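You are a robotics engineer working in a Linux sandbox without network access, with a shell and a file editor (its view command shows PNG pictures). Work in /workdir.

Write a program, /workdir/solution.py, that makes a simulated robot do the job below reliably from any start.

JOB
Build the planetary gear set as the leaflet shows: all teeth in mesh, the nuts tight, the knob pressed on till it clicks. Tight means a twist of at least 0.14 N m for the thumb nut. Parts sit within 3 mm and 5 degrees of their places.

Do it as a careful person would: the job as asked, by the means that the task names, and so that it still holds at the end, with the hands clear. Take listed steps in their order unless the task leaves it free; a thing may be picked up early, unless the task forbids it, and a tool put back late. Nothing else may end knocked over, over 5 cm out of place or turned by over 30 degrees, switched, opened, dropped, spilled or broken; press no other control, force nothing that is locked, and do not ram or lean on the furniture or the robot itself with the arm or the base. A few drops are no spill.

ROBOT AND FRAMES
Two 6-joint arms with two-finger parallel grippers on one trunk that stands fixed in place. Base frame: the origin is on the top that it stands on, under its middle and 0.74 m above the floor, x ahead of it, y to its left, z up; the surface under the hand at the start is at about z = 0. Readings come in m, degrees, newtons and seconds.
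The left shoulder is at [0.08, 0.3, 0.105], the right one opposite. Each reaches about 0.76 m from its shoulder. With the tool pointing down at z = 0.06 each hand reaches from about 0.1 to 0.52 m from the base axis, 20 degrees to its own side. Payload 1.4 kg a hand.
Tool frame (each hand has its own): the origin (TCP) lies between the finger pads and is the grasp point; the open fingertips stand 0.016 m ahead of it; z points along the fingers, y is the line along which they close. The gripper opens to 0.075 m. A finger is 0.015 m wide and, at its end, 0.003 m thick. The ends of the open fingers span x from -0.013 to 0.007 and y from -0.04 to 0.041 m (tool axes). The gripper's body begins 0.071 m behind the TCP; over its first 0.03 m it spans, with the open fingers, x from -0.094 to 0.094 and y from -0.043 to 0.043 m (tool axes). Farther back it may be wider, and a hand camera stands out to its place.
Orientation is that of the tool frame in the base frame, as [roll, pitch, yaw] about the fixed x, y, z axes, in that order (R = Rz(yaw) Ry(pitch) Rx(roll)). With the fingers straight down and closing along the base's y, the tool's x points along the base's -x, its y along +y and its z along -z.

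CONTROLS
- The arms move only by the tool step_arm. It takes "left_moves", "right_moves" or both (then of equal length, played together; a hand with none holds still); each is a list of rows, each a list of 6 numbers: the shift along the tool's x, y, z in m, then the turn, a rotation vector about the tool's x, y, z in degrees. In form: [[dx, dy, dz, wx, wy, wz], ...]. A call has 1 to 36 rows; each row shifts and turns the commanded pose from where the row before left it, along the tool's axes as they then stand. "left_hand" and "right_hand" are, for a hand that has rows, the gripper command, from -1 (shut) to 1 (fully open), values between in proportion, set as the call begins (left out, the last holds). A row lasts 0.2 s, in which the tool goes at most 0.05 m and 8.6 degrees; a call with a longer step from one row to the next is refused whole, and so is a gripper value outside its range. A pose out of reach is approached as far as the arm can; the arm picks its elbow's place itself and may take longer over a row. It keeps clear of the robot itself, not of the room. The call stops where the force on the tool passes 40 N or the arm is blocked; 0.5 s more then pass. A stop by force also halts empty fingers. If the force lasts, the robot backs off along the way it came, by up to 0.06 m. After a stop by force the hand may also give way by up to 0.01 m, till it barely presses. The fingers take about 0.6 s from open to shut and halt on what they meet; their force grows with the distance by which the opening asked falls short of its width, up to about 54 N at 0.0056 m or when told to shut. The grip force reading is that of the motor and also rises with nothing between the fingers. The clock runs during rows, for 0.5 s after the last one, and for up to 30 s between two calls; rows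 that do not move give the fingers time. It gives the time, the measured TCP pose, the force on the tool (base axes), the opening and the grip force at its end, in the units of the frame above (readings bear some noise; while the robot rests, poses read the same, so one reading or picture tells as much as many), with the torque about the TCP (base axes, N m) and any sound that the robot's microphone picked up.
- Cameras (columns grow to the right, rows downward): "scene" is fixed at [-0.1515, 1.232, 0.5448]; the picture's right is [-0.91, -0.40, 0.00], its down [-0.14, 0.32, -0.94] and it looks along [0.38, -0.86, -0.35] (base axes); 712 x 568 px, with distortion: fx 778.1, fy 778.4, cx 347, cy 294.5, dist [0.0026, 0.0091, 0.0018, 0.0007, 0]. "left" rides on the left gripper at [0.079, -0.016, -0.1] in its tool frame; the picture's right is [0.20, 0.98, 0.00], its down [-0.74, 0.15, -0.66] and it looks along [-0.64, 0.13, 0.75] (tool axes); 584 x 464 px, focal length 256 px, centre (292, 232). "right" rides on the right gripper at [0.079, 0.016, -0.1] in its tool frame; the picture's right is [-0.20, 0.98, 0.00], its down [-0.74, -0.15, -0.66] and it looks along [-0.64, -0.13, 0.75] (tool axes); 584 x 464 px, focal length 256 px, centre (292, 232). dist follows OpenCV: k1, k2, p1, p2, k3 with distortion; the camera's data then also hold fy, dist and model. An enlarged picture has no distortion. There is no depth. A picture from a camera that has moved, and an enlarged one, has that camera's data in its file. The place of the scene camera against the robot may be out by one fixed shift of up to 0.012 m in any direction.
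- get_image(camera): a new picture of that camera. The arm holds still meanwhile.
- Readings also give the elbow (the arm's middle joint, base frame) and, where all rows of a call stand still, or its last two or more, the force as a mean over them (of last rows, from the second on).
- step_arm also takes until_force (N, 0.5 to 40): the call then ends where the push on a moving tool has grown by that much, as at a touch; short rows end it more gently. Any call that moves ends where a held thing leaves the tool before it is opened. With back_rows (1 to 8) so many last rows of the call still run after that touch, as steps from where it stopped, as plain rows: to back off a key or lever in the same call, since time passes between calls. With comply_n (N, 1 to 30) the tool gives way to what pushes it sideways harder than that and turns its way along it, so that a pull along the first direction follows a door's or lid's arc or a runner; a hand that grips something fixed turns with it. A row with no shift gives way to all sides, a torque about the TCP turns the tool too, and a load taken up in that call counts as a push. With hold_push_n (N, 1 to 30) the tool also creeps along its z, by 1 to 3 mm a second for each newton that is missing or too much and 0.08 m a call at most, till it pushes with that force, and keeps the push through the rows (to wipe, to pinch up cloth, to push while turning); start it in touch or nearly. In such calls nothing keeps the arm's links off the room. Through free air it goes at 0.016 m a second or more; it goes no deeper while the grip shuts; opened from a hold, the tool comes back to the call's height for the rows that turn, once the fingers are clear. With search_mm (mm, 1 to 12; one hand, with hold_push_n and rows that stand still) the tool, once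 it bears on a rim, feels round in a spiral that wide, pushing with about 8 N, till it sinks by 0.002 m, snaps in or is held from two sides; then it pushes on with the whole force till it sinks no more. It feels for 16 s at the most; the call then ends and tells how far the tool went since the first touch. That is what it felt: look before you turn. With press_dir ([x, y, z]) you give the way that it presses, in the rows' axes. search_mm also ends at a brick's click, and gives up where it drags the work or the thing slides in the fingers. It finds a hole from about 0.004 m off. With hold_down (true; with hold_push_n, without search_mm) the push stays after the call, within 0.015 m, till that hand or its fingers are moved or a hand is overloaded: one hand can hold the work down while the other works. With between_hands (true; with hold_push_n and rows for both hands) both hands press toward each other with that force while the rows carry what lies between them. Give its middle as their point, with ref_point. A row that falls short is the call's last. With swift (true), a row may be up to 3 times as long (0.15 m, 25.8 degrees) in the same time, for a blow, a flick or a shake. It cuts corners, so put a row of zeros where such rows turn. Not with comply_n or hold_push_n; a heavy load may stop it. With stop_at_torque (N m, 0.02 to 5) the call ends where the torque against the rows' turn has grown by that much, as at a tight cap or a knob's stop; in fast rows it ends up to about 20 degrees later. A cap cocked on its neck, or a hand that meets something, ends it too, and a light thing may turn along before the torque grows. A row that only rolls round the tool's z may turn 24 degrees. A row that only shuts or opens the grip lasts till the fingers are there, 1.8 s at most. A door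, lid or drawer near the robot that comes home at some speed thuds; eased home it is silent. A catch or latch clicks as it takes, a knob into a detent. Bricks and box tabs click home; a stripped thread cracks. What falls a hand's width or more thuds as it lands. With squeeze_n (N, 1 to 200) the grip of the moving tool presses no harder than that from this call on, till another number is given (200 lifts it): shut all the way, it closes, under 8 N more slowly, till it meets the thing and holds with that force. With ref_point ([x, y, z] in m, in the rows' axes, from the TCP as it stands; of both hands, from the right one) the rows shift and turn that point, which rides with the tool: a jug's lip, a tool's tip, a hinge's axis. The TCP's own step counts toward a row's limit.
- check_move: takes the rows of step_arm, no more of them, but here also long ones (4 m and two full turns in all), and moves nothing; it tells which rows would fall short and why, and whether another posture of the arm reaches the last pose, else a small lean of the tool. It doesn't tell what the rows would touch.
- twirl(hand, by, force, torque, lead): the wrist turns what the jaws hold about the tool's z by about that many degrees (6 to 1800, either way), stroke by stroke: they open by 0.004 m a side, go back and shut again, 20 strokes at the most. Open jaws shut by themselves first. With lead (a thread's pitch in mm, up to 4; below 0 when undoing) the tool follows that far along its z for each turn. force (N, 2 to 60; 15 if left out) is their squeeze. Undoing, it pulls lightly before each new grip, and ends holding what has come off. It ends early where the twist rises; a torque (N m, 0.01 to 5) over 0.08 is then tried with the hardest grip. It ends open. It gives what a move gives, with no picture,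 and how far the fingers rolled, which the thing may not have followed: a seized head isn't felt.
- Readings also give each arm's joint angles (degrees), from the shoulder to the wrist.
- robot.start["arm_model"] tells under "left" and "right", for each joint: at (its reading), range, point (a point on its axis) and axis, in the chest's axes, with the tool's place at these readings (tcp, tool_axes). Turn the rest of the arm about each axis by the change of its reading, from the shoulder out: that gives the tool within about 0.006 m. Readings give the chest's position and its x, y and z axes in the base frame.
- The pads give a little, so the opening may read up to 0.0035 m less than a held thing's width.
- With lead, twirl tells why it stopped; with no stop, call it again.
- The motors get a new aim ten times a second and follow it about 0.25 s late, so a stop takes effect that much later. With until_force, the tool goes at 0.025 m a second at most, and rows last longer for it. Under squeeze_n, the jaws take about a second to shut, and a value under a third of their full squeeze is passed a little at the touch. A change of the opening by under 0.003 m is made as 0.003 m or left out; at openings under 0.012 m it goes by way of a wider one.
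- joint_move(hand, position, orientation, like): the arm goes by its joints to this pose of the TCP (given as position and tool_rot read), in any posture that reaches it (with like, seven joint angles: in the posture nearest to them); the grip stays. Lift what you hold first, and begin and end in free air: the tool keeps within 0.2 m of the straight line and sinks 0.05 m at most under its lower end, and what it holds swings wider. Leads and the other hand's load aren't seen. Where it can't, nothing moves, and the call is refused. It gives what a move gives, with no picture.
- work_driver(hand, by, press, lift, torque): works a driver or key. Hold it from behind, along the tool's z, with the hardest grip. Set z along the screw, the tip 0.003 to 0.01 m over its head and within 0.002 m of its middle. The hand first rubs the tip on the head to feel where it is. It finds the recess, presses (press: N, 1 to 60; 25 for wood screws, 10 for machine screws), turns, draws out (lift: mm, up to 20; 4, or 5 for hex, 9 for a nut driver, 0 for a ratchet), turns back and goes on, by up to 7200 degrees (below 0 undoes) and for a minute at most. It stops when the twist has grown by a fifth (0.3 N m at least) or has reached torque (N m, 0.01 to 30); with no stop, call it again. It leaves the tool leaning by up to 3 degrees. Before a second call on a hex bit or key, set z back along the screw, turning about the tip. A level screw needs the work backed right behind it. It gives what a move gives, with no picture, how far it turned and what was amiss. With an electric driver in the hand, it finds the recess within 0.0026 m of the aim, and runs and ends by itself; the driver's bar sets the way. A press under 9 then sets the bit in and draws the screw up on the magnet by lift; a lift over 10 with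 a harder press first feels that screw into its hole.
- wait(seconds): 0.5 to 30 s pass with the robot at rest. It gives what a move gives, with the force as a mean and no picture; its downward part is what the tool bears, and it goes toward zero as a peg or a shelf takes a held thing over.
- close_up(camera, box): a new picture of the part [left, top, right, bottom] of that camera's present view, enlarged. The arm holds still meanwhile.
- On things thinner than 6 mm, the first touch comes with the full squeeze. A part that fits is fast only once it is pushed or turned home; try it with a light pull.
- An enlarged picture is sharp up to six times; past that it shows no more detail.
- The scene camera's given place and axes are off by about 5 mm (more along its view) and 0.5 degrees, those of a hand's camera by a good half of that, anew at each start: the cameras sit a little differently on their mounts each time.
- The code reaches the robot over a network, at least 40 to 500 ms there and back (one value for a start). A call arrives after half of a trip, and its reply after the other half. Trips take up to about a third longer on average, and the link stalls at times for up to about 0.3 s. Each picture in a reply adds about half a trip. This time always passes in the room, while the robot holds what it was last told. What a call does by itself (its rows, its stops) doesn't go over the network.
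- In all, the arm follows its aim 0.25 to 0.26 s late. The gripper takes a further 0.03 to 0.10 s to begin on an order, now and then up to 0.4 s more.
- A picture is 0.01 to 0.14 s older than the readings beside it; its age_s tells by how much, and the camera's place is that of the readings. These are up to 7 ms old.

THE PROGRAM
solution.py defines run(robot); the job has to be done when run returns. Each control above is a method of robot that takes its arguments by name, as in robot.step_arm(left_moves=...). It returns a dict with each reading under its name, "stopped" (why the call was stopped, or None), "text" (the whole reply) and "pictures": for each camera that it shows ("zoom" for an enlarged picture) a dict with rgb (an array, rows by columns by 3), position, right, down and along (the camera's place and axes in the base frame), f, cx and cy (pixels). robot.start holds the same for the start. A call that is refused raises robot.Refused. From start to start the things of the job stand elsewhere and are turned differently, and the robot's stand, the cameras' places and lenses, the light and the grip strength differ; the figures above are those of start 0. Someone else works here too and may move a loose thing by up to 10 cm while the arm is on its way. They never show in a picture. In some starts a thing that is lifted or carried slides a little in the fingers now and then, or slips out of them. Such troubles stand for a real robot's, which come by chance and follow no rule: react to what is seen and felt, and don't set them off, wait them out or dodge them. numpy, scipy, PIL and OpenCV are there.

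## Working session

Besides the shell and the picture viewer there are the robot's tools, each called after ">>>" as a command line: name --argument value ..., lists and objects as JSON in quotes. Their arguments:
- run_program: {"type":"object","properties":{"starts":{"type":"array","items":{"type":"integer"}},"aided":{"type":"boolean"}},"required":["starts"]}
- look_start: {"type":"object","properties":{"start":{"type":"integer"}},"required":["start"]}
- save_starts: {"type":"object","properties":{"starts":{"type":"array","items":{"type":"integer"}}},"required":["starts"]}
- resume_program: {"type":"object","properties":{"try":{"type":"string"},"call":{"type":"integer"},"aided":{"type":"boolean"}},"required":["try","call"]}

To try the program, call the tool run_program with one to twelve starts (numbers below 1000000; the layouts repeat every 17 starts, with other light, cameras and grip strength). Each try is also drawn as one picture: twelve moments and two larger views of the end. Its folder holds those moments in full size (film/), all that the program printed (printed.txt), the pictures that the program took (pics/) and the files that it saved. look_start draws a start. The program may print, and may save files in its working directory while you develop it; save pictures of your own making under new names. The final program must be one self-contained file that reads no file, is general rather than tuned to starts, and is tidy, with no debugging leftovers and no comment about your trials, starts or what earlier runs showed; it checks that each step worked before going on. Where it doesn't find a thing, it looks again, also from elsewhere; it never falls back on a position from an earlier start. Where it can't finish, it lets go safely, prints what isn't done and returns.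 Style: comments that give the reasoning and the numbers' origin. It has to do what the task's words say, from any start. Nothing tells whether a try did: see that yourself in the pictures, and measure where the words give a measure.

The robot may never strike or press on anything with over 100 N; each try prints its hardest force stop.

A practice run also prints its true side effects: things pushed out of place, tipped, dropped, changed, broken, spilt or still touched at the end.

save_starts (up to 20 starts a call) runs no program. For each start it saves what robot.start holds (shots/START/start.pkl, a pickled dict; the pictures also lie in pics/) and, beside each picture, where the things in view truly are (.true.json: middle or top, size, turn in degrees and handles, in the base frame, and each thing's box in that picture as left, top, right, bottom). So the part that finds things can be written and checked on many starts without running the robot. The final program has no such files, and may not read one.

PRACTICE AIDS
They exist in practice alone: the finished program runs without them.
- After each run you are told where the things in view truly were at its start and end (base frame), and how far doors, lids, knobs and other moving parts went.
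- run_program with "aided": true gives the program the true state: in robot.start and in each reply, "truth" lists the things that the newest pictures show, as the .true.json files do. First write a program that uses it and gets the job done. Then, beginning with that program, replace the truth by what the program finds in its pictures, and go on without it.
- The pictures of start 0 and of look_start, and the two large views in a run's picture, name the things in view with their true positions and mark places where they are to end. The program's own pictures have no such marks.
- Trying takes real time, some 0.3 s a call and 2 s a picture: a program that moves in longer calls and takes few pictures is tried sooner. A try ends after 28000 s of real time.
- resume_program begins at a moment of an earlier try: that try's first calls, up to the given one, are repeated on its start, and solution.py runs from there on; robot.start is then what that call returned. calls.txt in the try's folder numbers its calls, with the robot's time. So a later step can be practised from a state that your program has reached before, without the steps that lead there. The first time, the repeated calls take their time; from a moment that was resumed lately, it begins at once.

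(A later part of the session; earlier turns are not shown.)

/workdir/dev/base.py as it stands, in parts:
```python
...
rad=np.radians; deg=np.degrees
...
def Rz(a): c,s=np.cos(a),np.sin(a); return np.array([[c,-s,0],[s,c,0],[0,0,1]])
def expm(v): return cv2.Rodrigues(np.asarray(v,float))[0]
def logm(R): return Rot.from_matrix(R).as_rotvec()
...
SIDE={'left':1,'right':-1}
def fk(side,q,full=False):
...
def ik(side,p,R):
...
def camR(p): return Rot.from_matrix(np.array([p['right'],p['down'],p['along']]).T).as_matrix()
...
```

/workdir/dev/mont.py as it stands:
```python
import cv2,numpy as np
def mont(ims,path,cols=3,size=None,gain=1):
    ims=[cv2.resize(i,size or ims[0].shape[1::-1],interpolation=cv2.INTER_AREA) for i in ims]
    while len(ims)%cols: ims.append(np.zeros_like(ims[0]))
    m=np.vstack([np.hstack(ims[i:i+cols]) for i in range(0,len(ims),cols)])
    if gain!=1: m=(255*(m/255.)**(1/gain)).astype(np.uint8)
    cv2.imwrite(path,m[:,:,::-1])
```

```bash
cd /workdir; df -h . | tail -1; cat > dev/fit0.py <<'E'
from base import *
MIX=np.array([[0.3,0.5,0.2],[0.7,-0.7,0],[0.35,0.35,-0.7]],np.float32).T
class Pic:
    def __init__(s,p):
        s.rgb=p['rgb'];s.f=p['f'];s.c=np.array([p['cx'],p['cy']])-0.5;s.R=camR(p);s.p=np.array(p['position'],float)
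        s.im=cv2.GaussianBlur(p['rgb'].astype(np.float32),(0,0),0.7)@MIX
    def px(s,X): return s.f*X[...,:2]/X[...,2:]+s.c
    def sample(s,uv): return cv2.remap(s.im,uv.astype(np.float32),None,cv2.INTER_LINEAR,borderMode=cv2.BORDER_REPLICATE)
    def inside(s,uv,m=2): return (uv>m).all(-1)&(uv<np.array(s.im.shape[1::-1])-1-m).all(-1)
def peaks(pic,uv,n,reach,K=3):
    o=np.arange(-reach-2,reach+3.);t=n[:,::-1]*[1,-1]
    g=uv[:,None]+o[None,:,None]*n[:,None]
    pr=sum(pic.sample(g+k*t[:,None]) for k in(-1.2,0,1.2))/3
    d=np.linalg.norm(pr[:,2:]-pr[:,:-2],axis=2)/2
    a,b,c=d[:,:-2],d[:,1:-1],d[:,2:]
    v=np.where((b>=a)&(b>c),b,0);pos=o[2:-2]+0.5*(a-c)/np.minimum(a-2*b+c,-1e-6)
    i=np.argsort(-v,1)[:,:K]
    v=np.take_along_axis(v,i,1)
    return np.where(v>0,np.take_along_axis(pos,i,1),99),v
def circle(c,r,z,n,a0=0,a1=2*np.pi):
    a=a0+(a1-a0)*(np.arange(n)+.5)/n;C,S=np.cos(a),np.sin(a)
    return np.c_[c[0]+r*C,c[1]+r*S,np.full(n,z),-S,C,np.zeros(n)]
def seg(a,b,n):
    a,b=np.array(a,float),np.array(b,float);t=(np.arange(n)+.5)[:,None]/n
    return np.c_[a+(b-a)*t,np.tile((b-a)/np.linalg.norm(b-a),(n,1))]
def facing(E,eye): return (eye[0]-E[:,0])*E[:,4]-(eye[1]-E[:,1])*E[:,3]
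def sides(c,r,z0,z1,eye,n):
    d=eye[:2]-c;a=np.arctan2(d[1],d[0]);D=np.hypot(*d)
    if D<r*1.5: return np.zeros((0,6))
    b=np.arccos(r/D)
    return np.vstack([seg([*(c+r*np.array([np.cos(k),np.sin(k)])),z0],[*(c+r*np.array([np.cos(k),np.sin(k)])),z1],n) for k in(a-b,a+b)])
def hidden(X,eye,c,r,z0,z1):
    d=eye-X;t0=np.maximum((z0-X[:,2])/d[:,2],1e-3);t1=(z1-X[:,2])/d[:,2]
    o=X[:,:2]-c;t=np.clip(-(o*d[:,:2]).sum(1)/(d[:,:2]**2).sum(1),t0,t1)
    return (t1>t0)&(np.linalg.norm(o+t[:,None]*d[:,:2],axis=1)<r)
def jac(pic,X,n,t):
    g=pic.f/X[:,2:]*np.c_[n,-(n*X[:,:2]).sum(1)/X[:,2]]
    return np.c_[g,np.cross(X-t,g)]
def normals(pic,E,R,t):
    X=E[:,:3]@R.T+t;uv=pic.px(X);d=pic.px(X+1e-4*E[:,3:6]@R.T)-uv
    d/=np.linalg.norm(d,axis=1)[:,None]+1e-12
    return X,uv,d[:,::-1]*[1,-1]
def shift_search(pic,uv,n,reach):
    k=max(1,reach//12);im=cv2.GaussianBlur(pic.im,(0,0),0.6*k)
    gx,gy=cv2.Sobel(im,-1,1,0),cv2.Sobel(im,-1,0,1)
    e=(gx*gx+gy*gy).sum(2);w=1/(e+(40/k)**2)
    T=np.dstack([(gx*gx-gy*gy).sum(2)*w,2*(gx*gy).sum(2)*w])
    o=np.arange(-reach,reach+1,k);S=np.stack(np.meshgrid(o,o),-1).reshape(-1,2)
    v=cv2.remap(T,(uv[:,None]+S[None]).astype(np.float32),None,cv2.INTER_NEAREST)
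    sc=(v*np.c_[n[:,0]**2-n[:,1]**2,2*n[:,0]*n[:,1]][:,None]).sum(2).mean(0)
    return S[sc.argmax()],sc.max()
def fit(pic,model,R,t,sig,reaches=(12,6,3),ok=None,search=0):
    """R,t: object in camera frame; sig: prior sd, in object axes"""
    R0,t0=R,t;B=np.kron(np.eye(2),R0);L=B@np.diag(1/np.array(sig,float)**2)@B.T
    for k,reach in enumerate(reaches):
        E=model(-R.T@t);X,uv,n=normals(pic,E,R,t)
        m=pic.inside(uv)
        if ok is not None: m&=ok(X)
        if k==0 and search:
            d,_=shift_search(pic,uv[m],n[m],search);t=t+np.r_[d*t[2]/pic.f,0]
            X,uv,n=normals(pic,E,R,t);m=pic.inside(uv)
            if ok is not None: m&=ok(X)
        E,uv,n=E[m],uv[m],n[m]
        pos,v=peaks(pic,uv,n,reach);v=v*v/(v*v+36)*v**0.5/4
        for s in np.geomspace(reach/2,max(reach/6,0.6),6):
            X=E[:,:3]@R.T+t;r=pos-((pic.px(X)-uv)*n).sum(1)[:,None]
            w=v*np.exp(-0.5*(r/s)**2);w/=w.sum(1,keepdims=True)+0.1
            W=w.sum(1);J=jac(pic,X,n,t);H=(J.T*W)@J/s**2/4
            dx=np.linalg.solve(H+L,J.T@(w*r).sum(1)/s**2/4-L@np.r_[t-t0,logm(R@R0.T)])
            t=t+dx[:3];R=expm(dx[3:])@R
    res=(w*r).sum(1)/(W+1e-9)
    return dict(R=R,t=t,q=(W>0.5).mean(),E=E,W=W,res=res,n=n,tgt=uv+n*((w*pos).sum(1)/(W+1e-9))[:,None],H=H,keep=np.flatnonzero(m))
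def draw(pic,F,scale=1):
    im=cv2.resize(pic.rgb,None,fx=scale,fy=scale,interpolation=cv2.INTER_CUBIC)
    for u,w in zip(pic.px(F['E'][:,:3]@F['R'].T+F['t']),F['W']):
        cv2.circle(im,tuple(np.round(((u+.5)*scale-.5)*16).astype(int)),16,(0,255,0) if w>0.5 else (255,0,0),-1,cv2.LINE_AA,4)
    return im
E
cat > dev/standfit.py <<'E'
from fit0 import *
from mont import mont
import sys
from scipy.optimize import least_squares
G=dict(half=0.078,cr=0.01,pz=0.008,dr=0.068,dz=0.012,pr=0.036,sr=0.0038,tz=0.076,tr=0.0028,cz=0.0385,r0=0.055,r1=0.067,pw=0.01,padz=0.02)
def parts(G,eye):
    out=[];h,cr=G['half'],G['cr']
    sq=np.vstack([np.vstack([seg([h,-h+cr,0],[h,h-cr,0],20),circle((h-cr,h-cr),cr,0,4,0,np.pi/2)])@np.kron(np.eye(2),Rz(k*np.pi/2)).T for k in range(4)])
    top=sq+[0,0,G['pz'],0,0,0];out.append((top,facing(top,eye)<0));out.append((sq+[0,0,0.0005,0,0,0],facing(sq,eye)>0))
    d=circle((0,0),G['dr'],G['dz'],90);out.append((d,facing(d,eye)<0));d=circle((0,0),G['dr'],G['pz'],90);out.append((d,facing(d,eye)>0))
    for k in range(3):
        a=np.pi/2+k*2*np.pi/3;c=G['pr']*np.array([np.cos(a),np.sin(a)])
        e=sides(c,G['sr'],0.025,0.074,eye,12);out.append((e,np.ones(len(e),bool)) if len(e) else (np.zeros((24,6)),np.zeros(24,bool)))
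        e=circle(c,G['tr'],G['tz'],16);out.append((e,np.ones(16,bool)))
        z=G['padz'];v=np.array([[G['r0'],-G['pw'],z],[G['r1'],-G['pw'],z],[G['r1'],G['pw'],z],[G['r0'],G['pw'],z]])@Rz(a+np.pi).T
        e=np.vstack([seg(v[i],v[(i+1)%4],4) for i in range(4)]);out.append((e,np.ones(16,bool)))
    e=circle((0,0),G['tr'],G['cz'],16);out.append((e,np.ones(16,bool)))
    return np.vstack([o[0] for o in out]),np.concatenate([o[1] for o in out])
def mk(G):
    def model(eye):
        E,m=parts(G,eye);return np.c_[E,np.arange(len(E))][m]
    return model
def fingers_ok(arm):
    def ok(X):
        uv=256*X[:,:2]/X[:,2:]+[292,232]
        if arm=='right': uv=uv*[-1,1]+[584,0]
        bad=np.zeros(len(X),bool)
        for poly in ([[228,170],[238,185],[200,350],[90,300]],[[352,200],[375,200],[480,350],[342,350]]):
            bad|=np.array([cv2.pointPolygonTest(np.array(poly,np.float32),(float(u),float(v)),True)>-12 for u,v in uv])
        return ~bad&(uv[:,1]<330)
    return ok
if __name__=='__main__':
  data=[]
  for st in (16,15,14):
    log=pickle.load(open(f'/workdir/runs/008_start{st}/log.pkl','rb'))
    for l in log[1:]: data.append((st,l))
  for rnd in range(3):
    Fs=[]
    for st,l in data:
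        pic=Pic(l['pic']);T=l['T'];Rs=Rz(rad(T['yaw']));ts=np.array(T['centre'])*[1,1,0]
        if 'F0' in l: F=fit(pic,mk(G),l['F0']['R'],l['F0']['t'],[.02]*3+[.1]*3,(5,3),fingers_ok(l['arm']))
        else: F=fit(pic,mk(G),pic.R.T@Rs,pic.R.T@(ts-pic.p),[.02]*3+[.1]*3,(20,12,6,3),fingers_ok(l['arm']),search=48)
        l['F0']=F;Fs.append(F)
    print('q',np.percentile([F['q'] for F in Fs],[0,10,50,90]),'rms',np.mean([np.sqrt((F['W']*F['res']**2).sum()/F['W'].sum()) for F in Fs]))
    keys=[k for k in G if k not in('half',)];A=0;b=0
    for (st,l),F in zip(data,Fs):
        pic=Pic(l['pic']);eye=-F['R'].T@F['t'];idx=F['E'][:,6].astype(int)
        def r(G):
            X=parts(G,eye)[0][idx,:3]@F['R'].T+F['t'];return ((F['tgt']-pic.px(X))*F['n']).sum(1),X
        r0,X=r(G);Jg=np.array([(r0-r({**G,k:G[k]+1e-5})[0])/1e-5 for k in keys]).T;Jp=jac(pic,X,F['n'],F['t']);W=F['W']*(F['W']>0.3)*(np.abs(r0)<3)
        Pj=np.linalg.solve((Jp.T*W)@Jp,(Jp.T*W));Jg=Jg-Jp@(Pj@Jg);r0=r0-Jp@(Pj@r0)
        A=A+(Jg.T*W)@Jg;b=b+(Jg.T*W)@r0
    for k,d in zip(keys,np.linalg.solve(A,b)): G[k]+=d
    print({k:round(v*1000,2) for k,v in G.items()})
  mont([draw(Pic(data[i][1]['pic']),Fs[i]) for i in (0,3,14,62,75,130)],'/workdir/dev/a.png',3)
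  pickle.dump([(st,{k:v for k,v in l.items() if k!='pic'},{k:v for k,v in l['pic'].items() if k!='rgb'}) for st,l in data],open('/workdir/dev/calib.pkl','wb'))
E
cd dev; time python3 standfit.py
```

```text
/dev/vda        252G  1.7G   80G   3% /
q [0.3313 0.392  0.4623 0.5922] rms 0.6756368449497525
{'half': 78.0, 'cr': np.float64(9.96), 'pz': np.float64(8.71), 'dr': np.float64(68.21), 'dz': np.float64(12.5), 'pr': np.float64(35.87), 'sr': np.float64(3.77), 'tz': np.float64(76.51), 'tr': np.float64(2.85), 'cz': np.float64(39.09), 'r0': np.float64(55.11), 'r1': np.float64(67.14), 'pw': np.float64(10.03), 'padz': np.float64(20.59)}
q [0.3323 0.413  0.5182 0.6009] rms 0.6419522203601592
{'half': 78.0, 'cr': np.float64(10.11), 'pz': np.float64(9.38), 'dr': np.float64(68.45), 'dz': np.float64(12.93), 'pr': np.float64(35.77), 'sr': np.float64(3.77), 'tz': np.float64(76.97), 'tr': np.float64(2.89), 'cz': np.float64(39.64), 'r0': np.float64(55.22), 'r1': np.float64(67.32), 'pw': np.float64(10.1), 'padz': np.float64(21.24)}
q [0.3508 0.4322 0.5274 0.6208] rms 0.6270725506767313
{'half': 78.0, 'cr': np.float64(10.21), 'pz': np.float64(10.13), 'dr': np.float64(68.76), 'dz': np.float64(13.45), 'pr': np.float64(35.72), 'sr': np.float64(3.77), 'tz': np.float64(77.49), 'tr': np.float64(2.93), 'cz': np.float64(40.22), 'r0': np.float64(55.36), 'r1': np.float64(67.62), 'pw': np.float64(10.17), 'padz': np.float64(21.99)}
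real	0m28.355s
user	0m26.328s
sys	0m1.532s
```

View /workdir/dev/a.png

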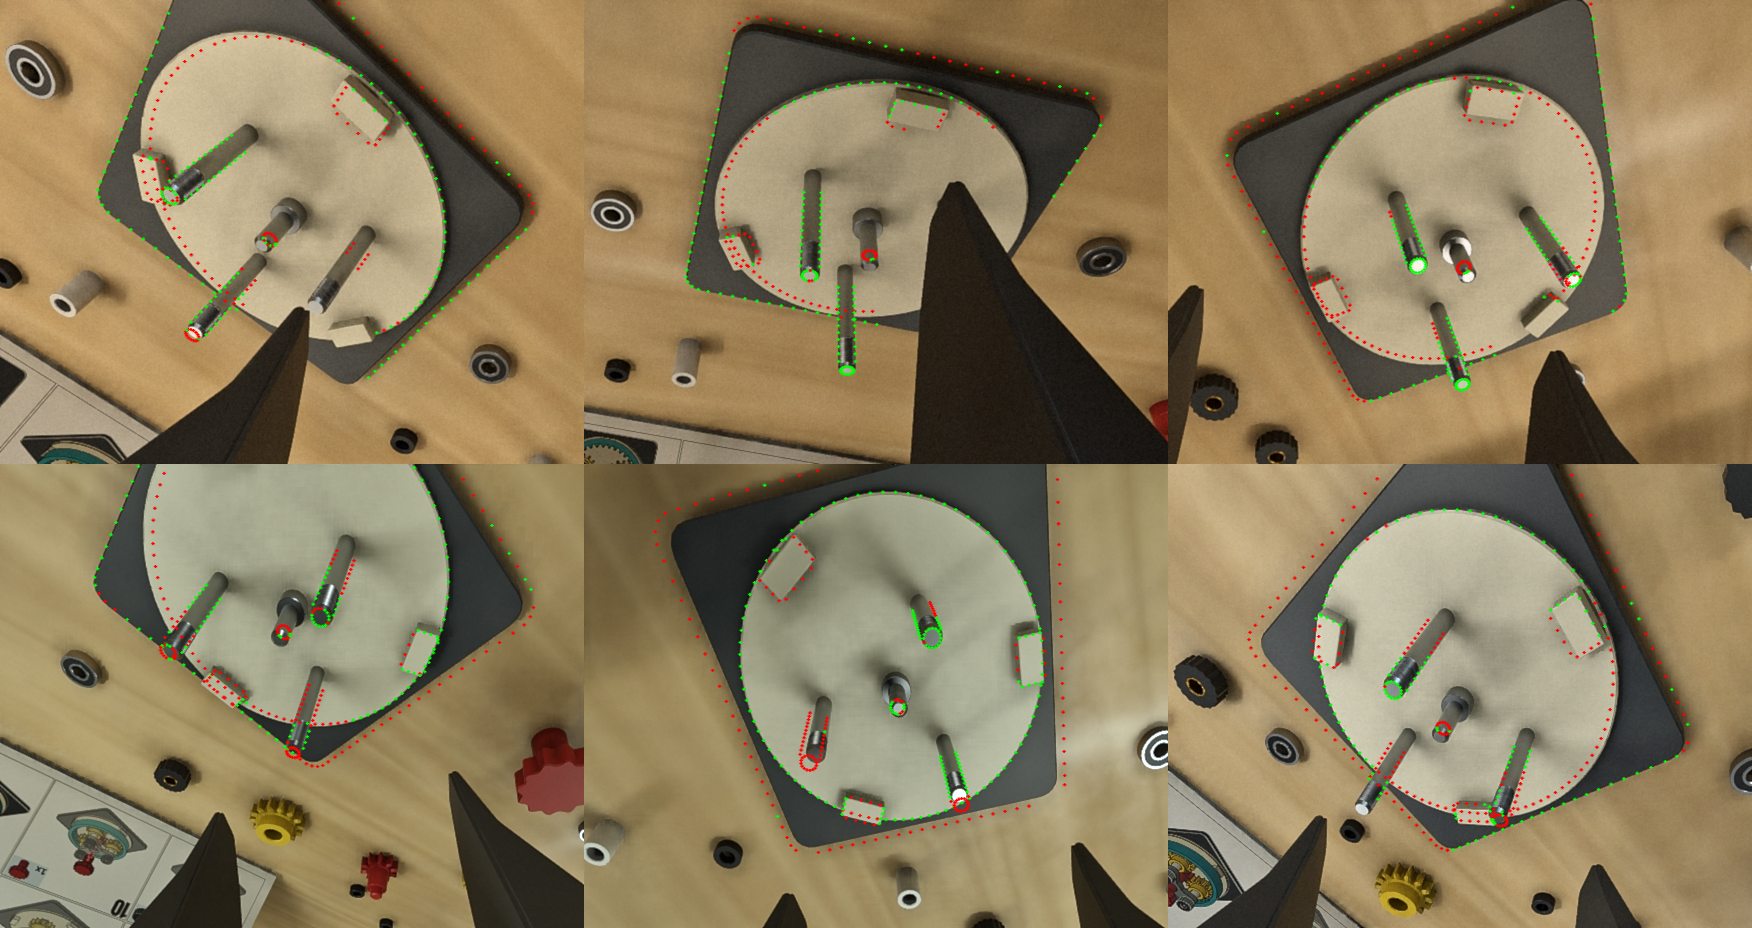

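```bash
cd /workdir/dev; sed -i 's/dr=0.068/dr=0.0715/; s/cz=0.0385/cz=0.045/; s/r0=0.055,r1=0.067/r0=0.058,r1=0.070/; s/range(3):\n    Fs/XX/; s/for rnd in range(3)/for rnd in range(5)/' standfit.py
sed -i "s/if 'F0' in l: F/if rnd>2: F/; s/round(v\*1000,2)/round(float(v)*1000,2)/" standfit.py
sed -i "s/keys=\[k for k in G if k not in('half',)\]/keys=[k for k in G if k not in('half','tz')]/; s/out.append((sq+\[0,0,0.0005,0,0,0\]/out.append((sq+[0,0,G['bz'],0,0,0]/; s/G=dict(/G=dict(bz=0.001,/" standfit.py
time python3 standfit.py
```

```text
q [0.686  0.7341 0.7911 0.8444] rms 0.6177104022654517
{'bz': 1.74, 'half': 78.0, 'cr': 10.41, 'pz': 9.33, 'dr': 71.76, 'dz': 13.82, 'pr': 36.09, 'sr': 3.82, 'tz': 76.0, 'tr': 2.88, 'cz': 45.93, 'r0': 58.07, 'r1': 70.13, 'pw': 10.54, 'padz': 21.33}
q [0.7148 0.7993 0.866  0.9102] rms 0.43288597522608796
{'bz': 2.03, 'half': 78.0, 'cr': 10.5, 'pz': 9.64, 'dr': 71.85, 'dz': 14.02, 'pr': 36.11, 'sr': 3.83, 'tz': 76.0, 'tr': 2.92, 'cz': 46.23, 'r0': 57.89, 'r1': 70.07, 'pw': 10.78, 'padz': 21.77}
q [0.7216 0.8017 0.8619 0.9088] rms 0.38973225500808734
{'bz': 2.07, 'half': 78.0, 'cr': 10.5, 'pz': 9.67, 'dr': 71.87, 'dz': 14.01, 'pr': 36.11, 'sr': 3.83, 'tz': 76.0, 'tr': 2.94, 'cz': 46.34, 'r0': 57.79, 'r1': 70.06, 'pw': 10.82, 'padz': 21.83}
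q [0.6848 0.8094 0.8639 0.9136] rms 0.3754726490903781
{'bz': 2.12, 'half': 78.0, 'cr': 10.54, 'pz': 9.66, 'dr': 71.87, 'dz': 14.01, 'pr': 36.1, 'sr': 3.83, 'tz': 76.0, 'tr': 2.95, 'cz': 46.42, 'r0': 57.7, 'r1': 70.04, 'pw': 10.83, 'padz': 21.85}
q [0.6887 0.8052 0.8627 0.9111] rms 0.3719510631630857
{'bz': 2.14, 'half': 78.0, 'cr': 10.55, 'pz': 9.66, 'dr': 71.87, 'dz': 14.0, 'pr': 36.1, 'sr': 3.83, 'tz': 76.0, 'tr': 2.96, 'cz': 46.48, 'r0': 57.63, 'r1': 70.04, 'pw': 10.83, 'padz': 21.86}
real	0m56.230s
user	0m52.813s
sys	0m3.404s
```

View /workdir/dev/a.png

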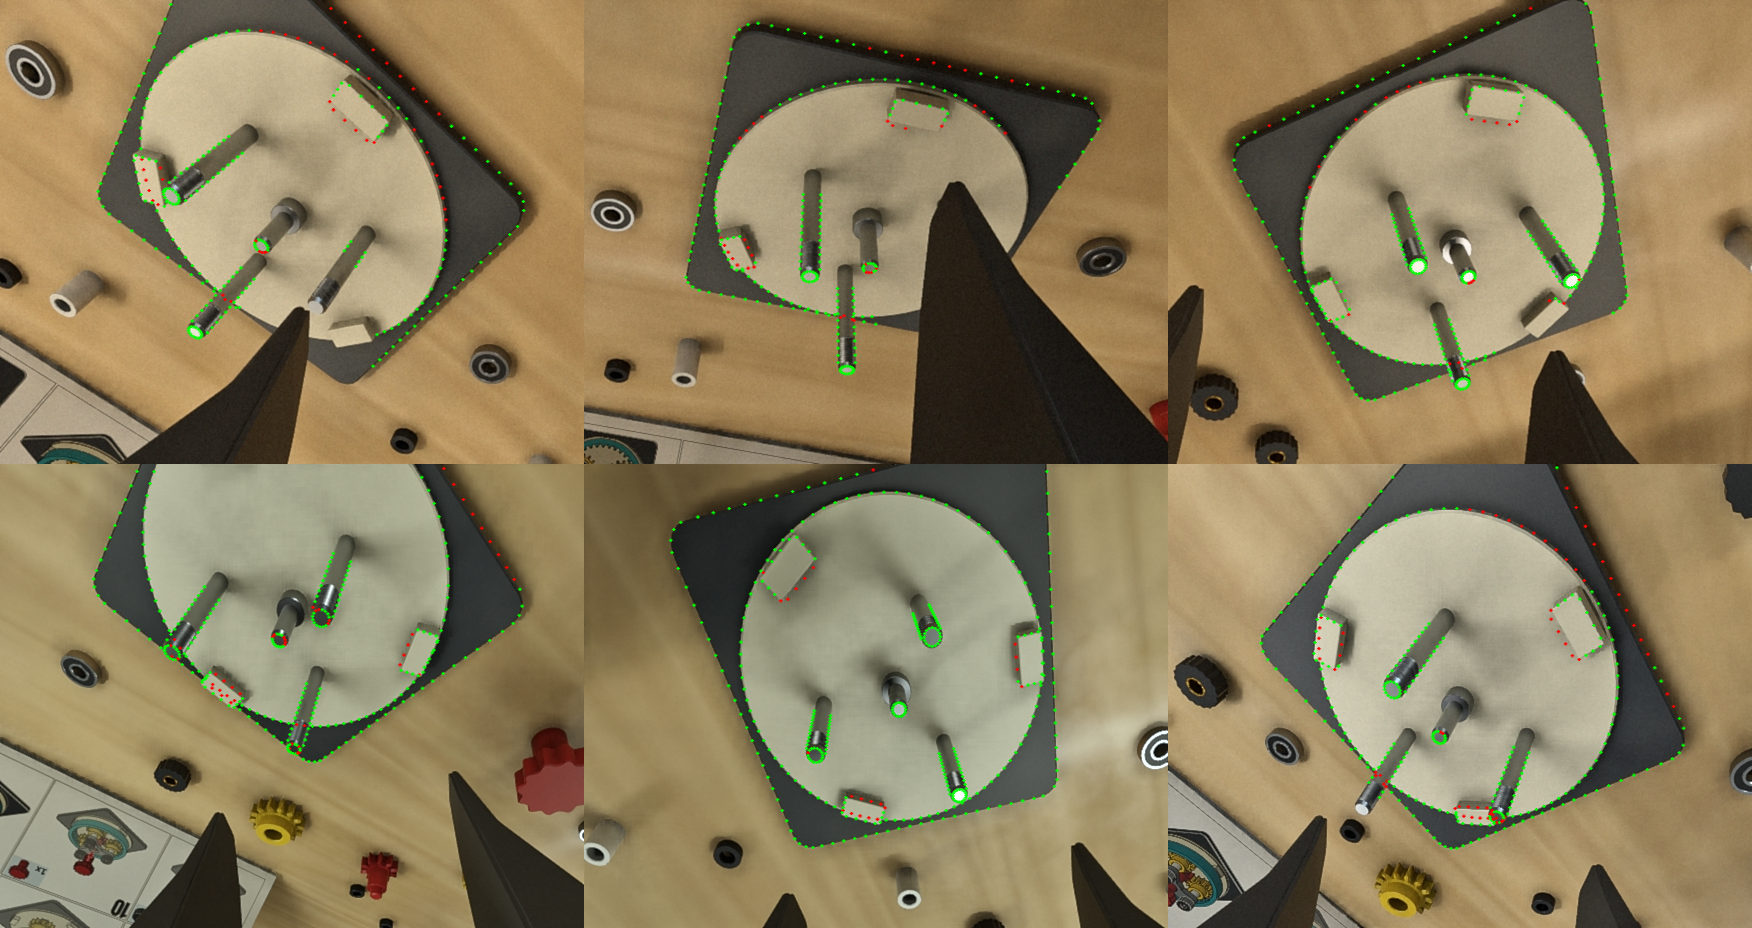

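```bash
cd /workdir/dev; cat > kinerr.py <<'E'
from base import *
from scipy.optimize import least_squares
D=pickle.load(open('calib.pkl','rb'))
def grav(side,q):
    p,R,P,A=fk(side,q,True)
    ms=[(1.4,(P[1]+P[2])/2,2),(1.0,(P[2]+P[3])/2,3),(0.45,(P[3]+P[4])/2,4),(0.4,P[4],5),(0.7,p+R@[-0.04,0,-0.09],6)]
    return np.array([sum(m*9.81*np.cross(c-P[j],[0,0,-1])@A[j] for m,c,k in ms if k>j) for j in range(6)])
for st in (16,15,14):
    d=[(l,p) for s,l,p in D if s==st];side=SIDE[d[0][0]['arm']]
    Q=np.array([ik(side,l['p'],l['R']) for l,p in d]);Tq=np.array([grav(side,q) for q in Q]);dq=np.array([l['q']-l['q0'] for l,p in d])
    Ms=[(l['R'].T@camR(p),l['R'].T@(p['position']-l['p'])) for l,p in d]
    Rm=Rot.from_matrix([m[0] for m in Ms]).mean().as_matrix();tm=np.mean([m[1] for m in Ms],0)
    print('mount',tm,np.std([m[1] for m in Ms],0),Rm.T.ravel())
    T=d[0][0]['T']
    sg=np.zeros_like(Q);cur=np.zeros(6)
    for i in range(len(Q)):
        cur=np.clip(cur+dq[i]/rad(0.3),-1,1);sg[i]=cur
    def res(x,mode):
        Rs=Rz(rad(T['yaw'])+x[14]);ts=np.array(T['centre'])*[1,1,0]+[x[12],x[13],0];out=[]
        for i,(l,p) in enumerate(d):
            q=Q[i]+x[:6]
            if 'g' in mode:q=q+x[15:21]*Tq[i]
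            if 'b' in mode:q=q+x[21:27]*sg[i]
            if 's' in mode:q=q+x[27:33]*(Q[i]-Q.mean(0))
            if 't' in mode:q=q+x[33:39]*np.tanh(Tq[i]/0.05)
            P,R=fk(side,q);Rc=R@Rm@expm(x[9:12]);pc=P+R@(tm+x[6:9])
            F=l['F0'];out.append(np.r_[(pc+Rc@(F['t']+F['R']@[0,0,0.05])-ts-[0,0,0.05])*1000,deg(logm(Rc@F['R']@Rs.T))*3])
        return np.r_[np.ravel(out),x[:6]/0.05,x[6:9]/0.003,x[9:12]/0.005,x[12:14]/0.0004,x[14]/0.005,x[15:]/0.05]
    r=res(np.zeros(39),'')[:len(d)*6].reshape(-1,6)/[1,1,1,3,3,3];print(st,'raw mean',r.mean(0),'sd',r.std(0))
    for mode in ('','g','gb','gbs','gbst'):
        s=least_squares(res,np.zeros(39),args=(mode,),x_scale=0.01,max_nfev=6);r=s.fun[:len(d)*6].reshape(-1,6)/[1,1,1,3,3,3]
        print(mode,'rms',np.sqrt((r**2).mean(0)).round(2),'max',np.abs(r).max(0).round(2))
    x=s.x;print('off',deg(x[:6]).round(2),'mount',x[6:9]*1000,deg(x[9:12]).round(2),'\ng',deg(x[15:21]).round(2),'b',deg(x[21:27]).round(2),'s',x[27:33],'t',deg(x[33:39]).round(2))
E
python3 kinerr.py
```

```text
mount [ 0.0786 -0.0164 -0.1002] [0.0002 0.0003 0.0002] [ 0.2035  0.9791 -0.0005 -0.7384  0.1532 -0.6567 -0.6429  0.1341  0.7542]
16 raw mean [-2.3523 -2.9054  0.9608 -0.6498  1.0742 -1.1754] sd [1.3997 1.4079 0.7839 0.3201 0.5294 0.1402]
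 rms [0.78 0.83 1.02 0.31 0.27 0.19] max [1.79 1.91 2.4  0.64 0.53 0.44]
g rms [0.77 0.82 0.9  0.27 0.24 0.19] max [1.67 2.07 2.74 0.74 0.49 0.44]
gb rms [0.66 0.54 0.91 0.27 0.23 0.14] max [1.45 1.76 2.72 0.74 0.44 0.32]
gbs rms [0.61 0.6  0.87 0.25 0.22 0.11] max [1.28 2.08 2.78 0.72 0.48 0.33]
gbst rms [0.6  0.6  0.87 0.25 0.22 0.11] max [1.23 2.06 2.77 0.69 0.49 0.35]
off [ 0.51 -0.6   1.8  -1.42  1.41  1.31] mount [ 0.9555  0.146  -4.2464] [-0.37 -0.17 -0.18] 
g [ 0.    0.22 -0.39  0.18 -1.54 -0.01] b [-0.14 -0.    0.03 -0.05 -0.01  0.  ] s [ 0.0024 -0.027  -0.0062  0.007  -0.0079 -0.0014] t [ 0.   -0.6   1.8   0.01  0.01 -0.21]
mount [ 0.0783  0.0162 -0.1001] [0.0003 0.0008 0.0002] [-0.202   0.9794 -0.0002 -0.739  -0.1525 -0.6562 -0.6427 -0.1324  0.7546]
15 raw mean [ 6.8512  0.2764  1.7812  0.8328 -1.6907 -1.9764] sd [3.6411 3.6291 2.474  0.6452 0.4699 0.1501]
 rms [0.73 1.23 0.94 0.27 0.11 0.13] max [1.92 2.97 1.78 0.72 0.26 0.3 ]
g rms [0.59 1.36 0.5  0.28 0.22 0.12] max [1.49 3.07 1.36 0.7  0.44 0.27]
gb rms [0.53 1.11 0.51 0.26 0.22 0.1 ] max [1.28 2.73 1.5  0.7  0.5  0.27]
gbs rms [0.48 0.59 0.53 0.26 0.24 0.22] max [1.4  1.46 1.44 0.7  0.5  0.58]
gbst rms [0.47 0.58 0.53 0.26 0.24 0.22] max [1.17 1.46 1.44 0.68 0.49 0.55]
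off [ 0.18  0.83 -0.7   1.29 -0.12 -2.53] mount [ 3.7536  0.3733 -2.6371] [-0.11 -0.1  -0.12] 
g [-0.   -0.13  0.17  0.18  0.8  -0.04] b [-0.12 -0.02  0.01  0.05 -0.06 -0.01] s [-0.0191  0.0019 -0.0007  0.0022  0.0151 -0.0014] t [-0.    0.83 -0.7   0.02  0.08 -0.81]
mount [ 0.0788 -0.0164 -0.1004] [0.0002 0.0003 0.0002] [ 0.2046  0.9788  0.0004 -0.7386  0.1546 -0.6562 -0.6424  0.134   0.7546]
14 raw mean [ 2.8117  1.8201  1.7196  0.6553  0.3019 -0.1021] sd [1.4133 0.764  1.1867 0.3899 0.3047 0.1624]
 rms [0.74 0.48 0.81 0.13 0.18 0.14] max [1.77 1.14 3.27 0.34 0.47 0.44]
g rms [0.68 0.51 0.6  0.14 0.14 0.15] max [1.86 0.98 2.7  0.45 0.42 0.47]
gb rms [0.54 0.36 0.6  0.15 0.13 0.1 ] max [1.48 1.   2.95 0.5  0.37 0.33]
gbs rms [0.4  0.33 0.58 0.14 0.13 0.12] max [1.47 1.44 2.77 0.47 0.4  0.38]
gbst rms [0.39 0.35 0.58 0.14 0.13 0.11] max [1.47 1.62 2.69 0.5  0.39 0.28]
off [ 0.18 -0.9   1.2  -1.19 -0.55 -0.18] mount [1.8703 0.0566 0.53  ] [-0.46  0.13  0.11] 
g [-0.    0.21 -0.21  0.49 -0.23  0.03] b [-0.14 -0.02  0.02 -0.   -0.06 -0.03] s [ 0.009  -0.0123  0.0007  0.0064 -0.0013  0.0008] t [-0.   -0.9   1.2   0.06  0.02  0.57]
```

```bash
cd /workdir/dev; cat > kinerr2.py <<'E'
from base import *
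from kinerr_g import grav
D=pickle.load(open('calib.pkl','rb'))
for st in (16,15,14):
    d=[(l,p) for s,l,p in D if s==st];side=SIDE[d[0][0]['arm']]
    Ms=[(l['R'].T@camR(p),l['R'].T@(p['position']-l['p'])) for l,p in d]
    Rm=Rot.from_matrix([m[0] for m in Ms]).mean().as_matrix();tm=np.median([m[1] for m in Ms],0)
    Q=np.array([ik(side,p['position']-camR(p)@Rm.T@tm,camR(p)@Rm.T) for l,p in d]);Tq=np.array([grav(side,q) for q in Q]);dq=np.array([l['q']-l['q0'] for l,p in d])
    T=d[0][0]['T'];sg=np.zeros_like(Q);cur=np.zeros(6)
    for i in range(len(Q)):
        cur=np.clip(cur+dq[i]/rad(0.3),-1,1);sg[i]=cur
    def res(x,mode):
        Rs=Rz(rad(T['yaw'])+x[14]);ts=np.array(T['centre'])*[1,1,0]+[x[12],x[13],0];out=[]
        for i,(l,p) in enumerate(d):
            q=Q[i]+x[:6]
            if 'g' in mode:q=q+x[15:21]*Tq[i]
            if 'b' in mode:q=q+x[21:27]*sg[i]
            if 's' in mode:q=q+x[27:33]*np.sin(Q[i])+x[33:39]*np.cos(Q[i])
            if 'S' in mode:q=q+x[39:45]*np.sin(2*Q[i])+x[45:51]*np.cos(2*Q[i])
            P,R=fk(side,q);Rc=R@Rm@expm(x[9:12]);pc=P+R@(tm+x[6:9])
            if 'a' in mode:
                _,_,PP,AA=fk(side,q,True)
                for j in range(6):
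                    nx=PP[j+1]-PP[j] if j<4 else R[:,0 if j==5 else 2]; e1=np.cross(AA[j],nx);e1/=np.linalg.norm(e1);e2=np.cross(AA[j],e1)
                    w=x[51+2*j]*e1+x[52+2*j]*e2;Rc=expm(w)@Rc;pc=pc+np.cross(w,pc-PP[j])
            F=l['F0'];out.append(np.r_[(pc+Rc@(F['t']+F['R']@[0,0,0.05])-ts-[0,0,0.05])*1000,deg(logm(Rc@F['R']@Rs.T))*3])
        return np.r_[np.ravel(out),x[:6]/0.05,x[6:9]/0.003,x[9:12]/0.005,x[12:14]/0.0004,x[14]/0.005,x[15:]/0.03]
    from scipy.optimize import least_squares
    for mode in ('','b','gb','bs','ba','gbsS','gbsSa'):
        s=least_squares(res,np.zeros(63),args=(mode,),x_scale=0.01,max_nfev=4);r=s.fun[:len(d)*6].reshape(-1,6)/[1,1,1,3,3,3]
        print(st,mode,'rms',np.sqrt((r**2).mean(0)).round(2),'max',np.abs(r).max(0).round(2))
        x=s.x
        if mode=='gb':print('   off',deg(x[:6]).round(2),'mount',x[6:9]*1000,deg(x[9:12]).round(2),'g',deg(x[15:21]).round(2),'b',deg(x[21:27]).round(2))
E
sed -n '/^def grav/,/return np.array/p' kinerr.py | sed '1i from base import *' > kinerr_g.py; time python3 kinerr2.py
```

```text
16  rms [0.77 0.8  1.04 0.31 0.27 0.18] max [1.81 1.84 2.84 0.65 0.48 0.44]
16 b rms [0.65 0.57 1.04 0.3  0.26 0.14] max [1.72 1.46 3.03 0.66 0.5  0.32]
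16 gb rms [0.65 0.53 0.94 0.27 0.24 0.13] max [1.79 1.35 3.01 0.65 0.45 0.32]
   off [ 0.47 -0.43  2.14 -0.89  1.35  1.25] mount [ 1.1204 -0.2279 -2.1878] [-0.4  -0.06 -0.22] g [ 0.    0.07 -0.21  0.06  0.1   0.04] b [-0.13 -0.01  0.02  0.   -0.01 -0.02]
16 bs rms [0.63 0.55 0.87 0.24 0.22 0.11] max [1.71 1.61 2.85 0.68 0.48 0.3 ]
16 ba rms [0.35 0.37 1.08 0.24 0.18 0.09] max [0.98 0.93 3.25 0.63 0.42 0.24]
16 gbsS rms [0.61 0.55 0.85 0.24 0.21 0.12] max [1.68 1.59 2.85 0.71 0.49 0.3 ]
16 gbsSa rms [0.31 0.37 0.91 0.21 0.15 0.06] max [1.12 1.09 2.95 0.5  0.35 0.15]
15  rms [0.71 1.19 0.86 0.28 0.12 0.12] max [1.9  2.81 2.14 0.79 0.27 0.28]
15 b rms [0.65 0.95 0.83 0.28 0.14 0.09] max [1.85 2.56 2.09 0.78 0.31 0.33]
15 gb rms [0.51 1.03 0.52 0.28 0.21 0.1 ] max [1.31 2.63 1.98 0.74 0.46 0.33]
   off [ 0.18  1.06 -0.59  1.54 -0.04 -2.36] mount [ 3.4694 -0.0218 -1.4779] [-0.14  0.02 -0.21] g [ 0.   -0.08  0.04  0.18 -0.89  0.  ] b [-0.18 -0.02 -0.    0.04 -0.11 -0.04]
15 bs rms [0.52 0.57 0.54 0.27 0.22 0.2 ] max [1.28 1.58 1.9  0.73 0.47 0.59]
15 ba rms [0.65 0.91 0.82 0.27 0.13 0.12] max [2.53 2.46 2.13 0.75 0.36 0.42]
15 gbsS rms [0.44 0.53 0.54 0.27 0.23 0.2 ] max [1.12 1.39 1.87 0.71 0.47 0.59]
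15 gbsSa rms [0.44 0.52 0.55 0.26 0.22 0.19] max [1.68 1.32 1.89 0.71 0.45 0.54]
14  rms [0.73 0.51 0.8  0.14 0.18 0.15] max [1.67 1.22 3.28 0.34 0.48 0.43]
14 b rms [0.58 0.35 0.79 0.15 0.17 0.1 ] max [1.41 1.32 3.29 0.35 0.4  0.28]
14 gb rms [0.49 0.36 0.59 0.15 0.13 0.1 ] max [1.34 1.14 2.98 0.47 0.4  0.3 ]
   off [ 0.18 -1.17  2.32 -1.22 -0.48 -0.11] mount [ 2.1918 -0.0048  0.2535] [-0.45  0.12  0.1 ] g [ 0.    0.11 -0.22  0.49  0.57  0.22] b [-0.11 -0.04  0.02  0.03 -0.06 -0.04]
14 bs rms [0.49 0.37 0.57 0.14 0.14 0.11] max [1.19 1.66 2.87 0.44 0.37 0.32]
14 ba rms [0.46 0.45 0.74 0.12 0.14 0.09] max [2.09 1.77 2.88 0.34 0.31 0.48]
14 gbsS rms [0.36 0.36 0.54 0.14 0.12 0.11] max [1.08 1.89 2.69 0.48 0.44 0.31]
14 gbsSa rms [0.28 0.38 0.54 0.12 0.11 0.09] max [1.53 2.28 2.58 0.42 0.37 0.26]
real	1m9.834s
user	1m16.349s
sys	0m0.080s
```

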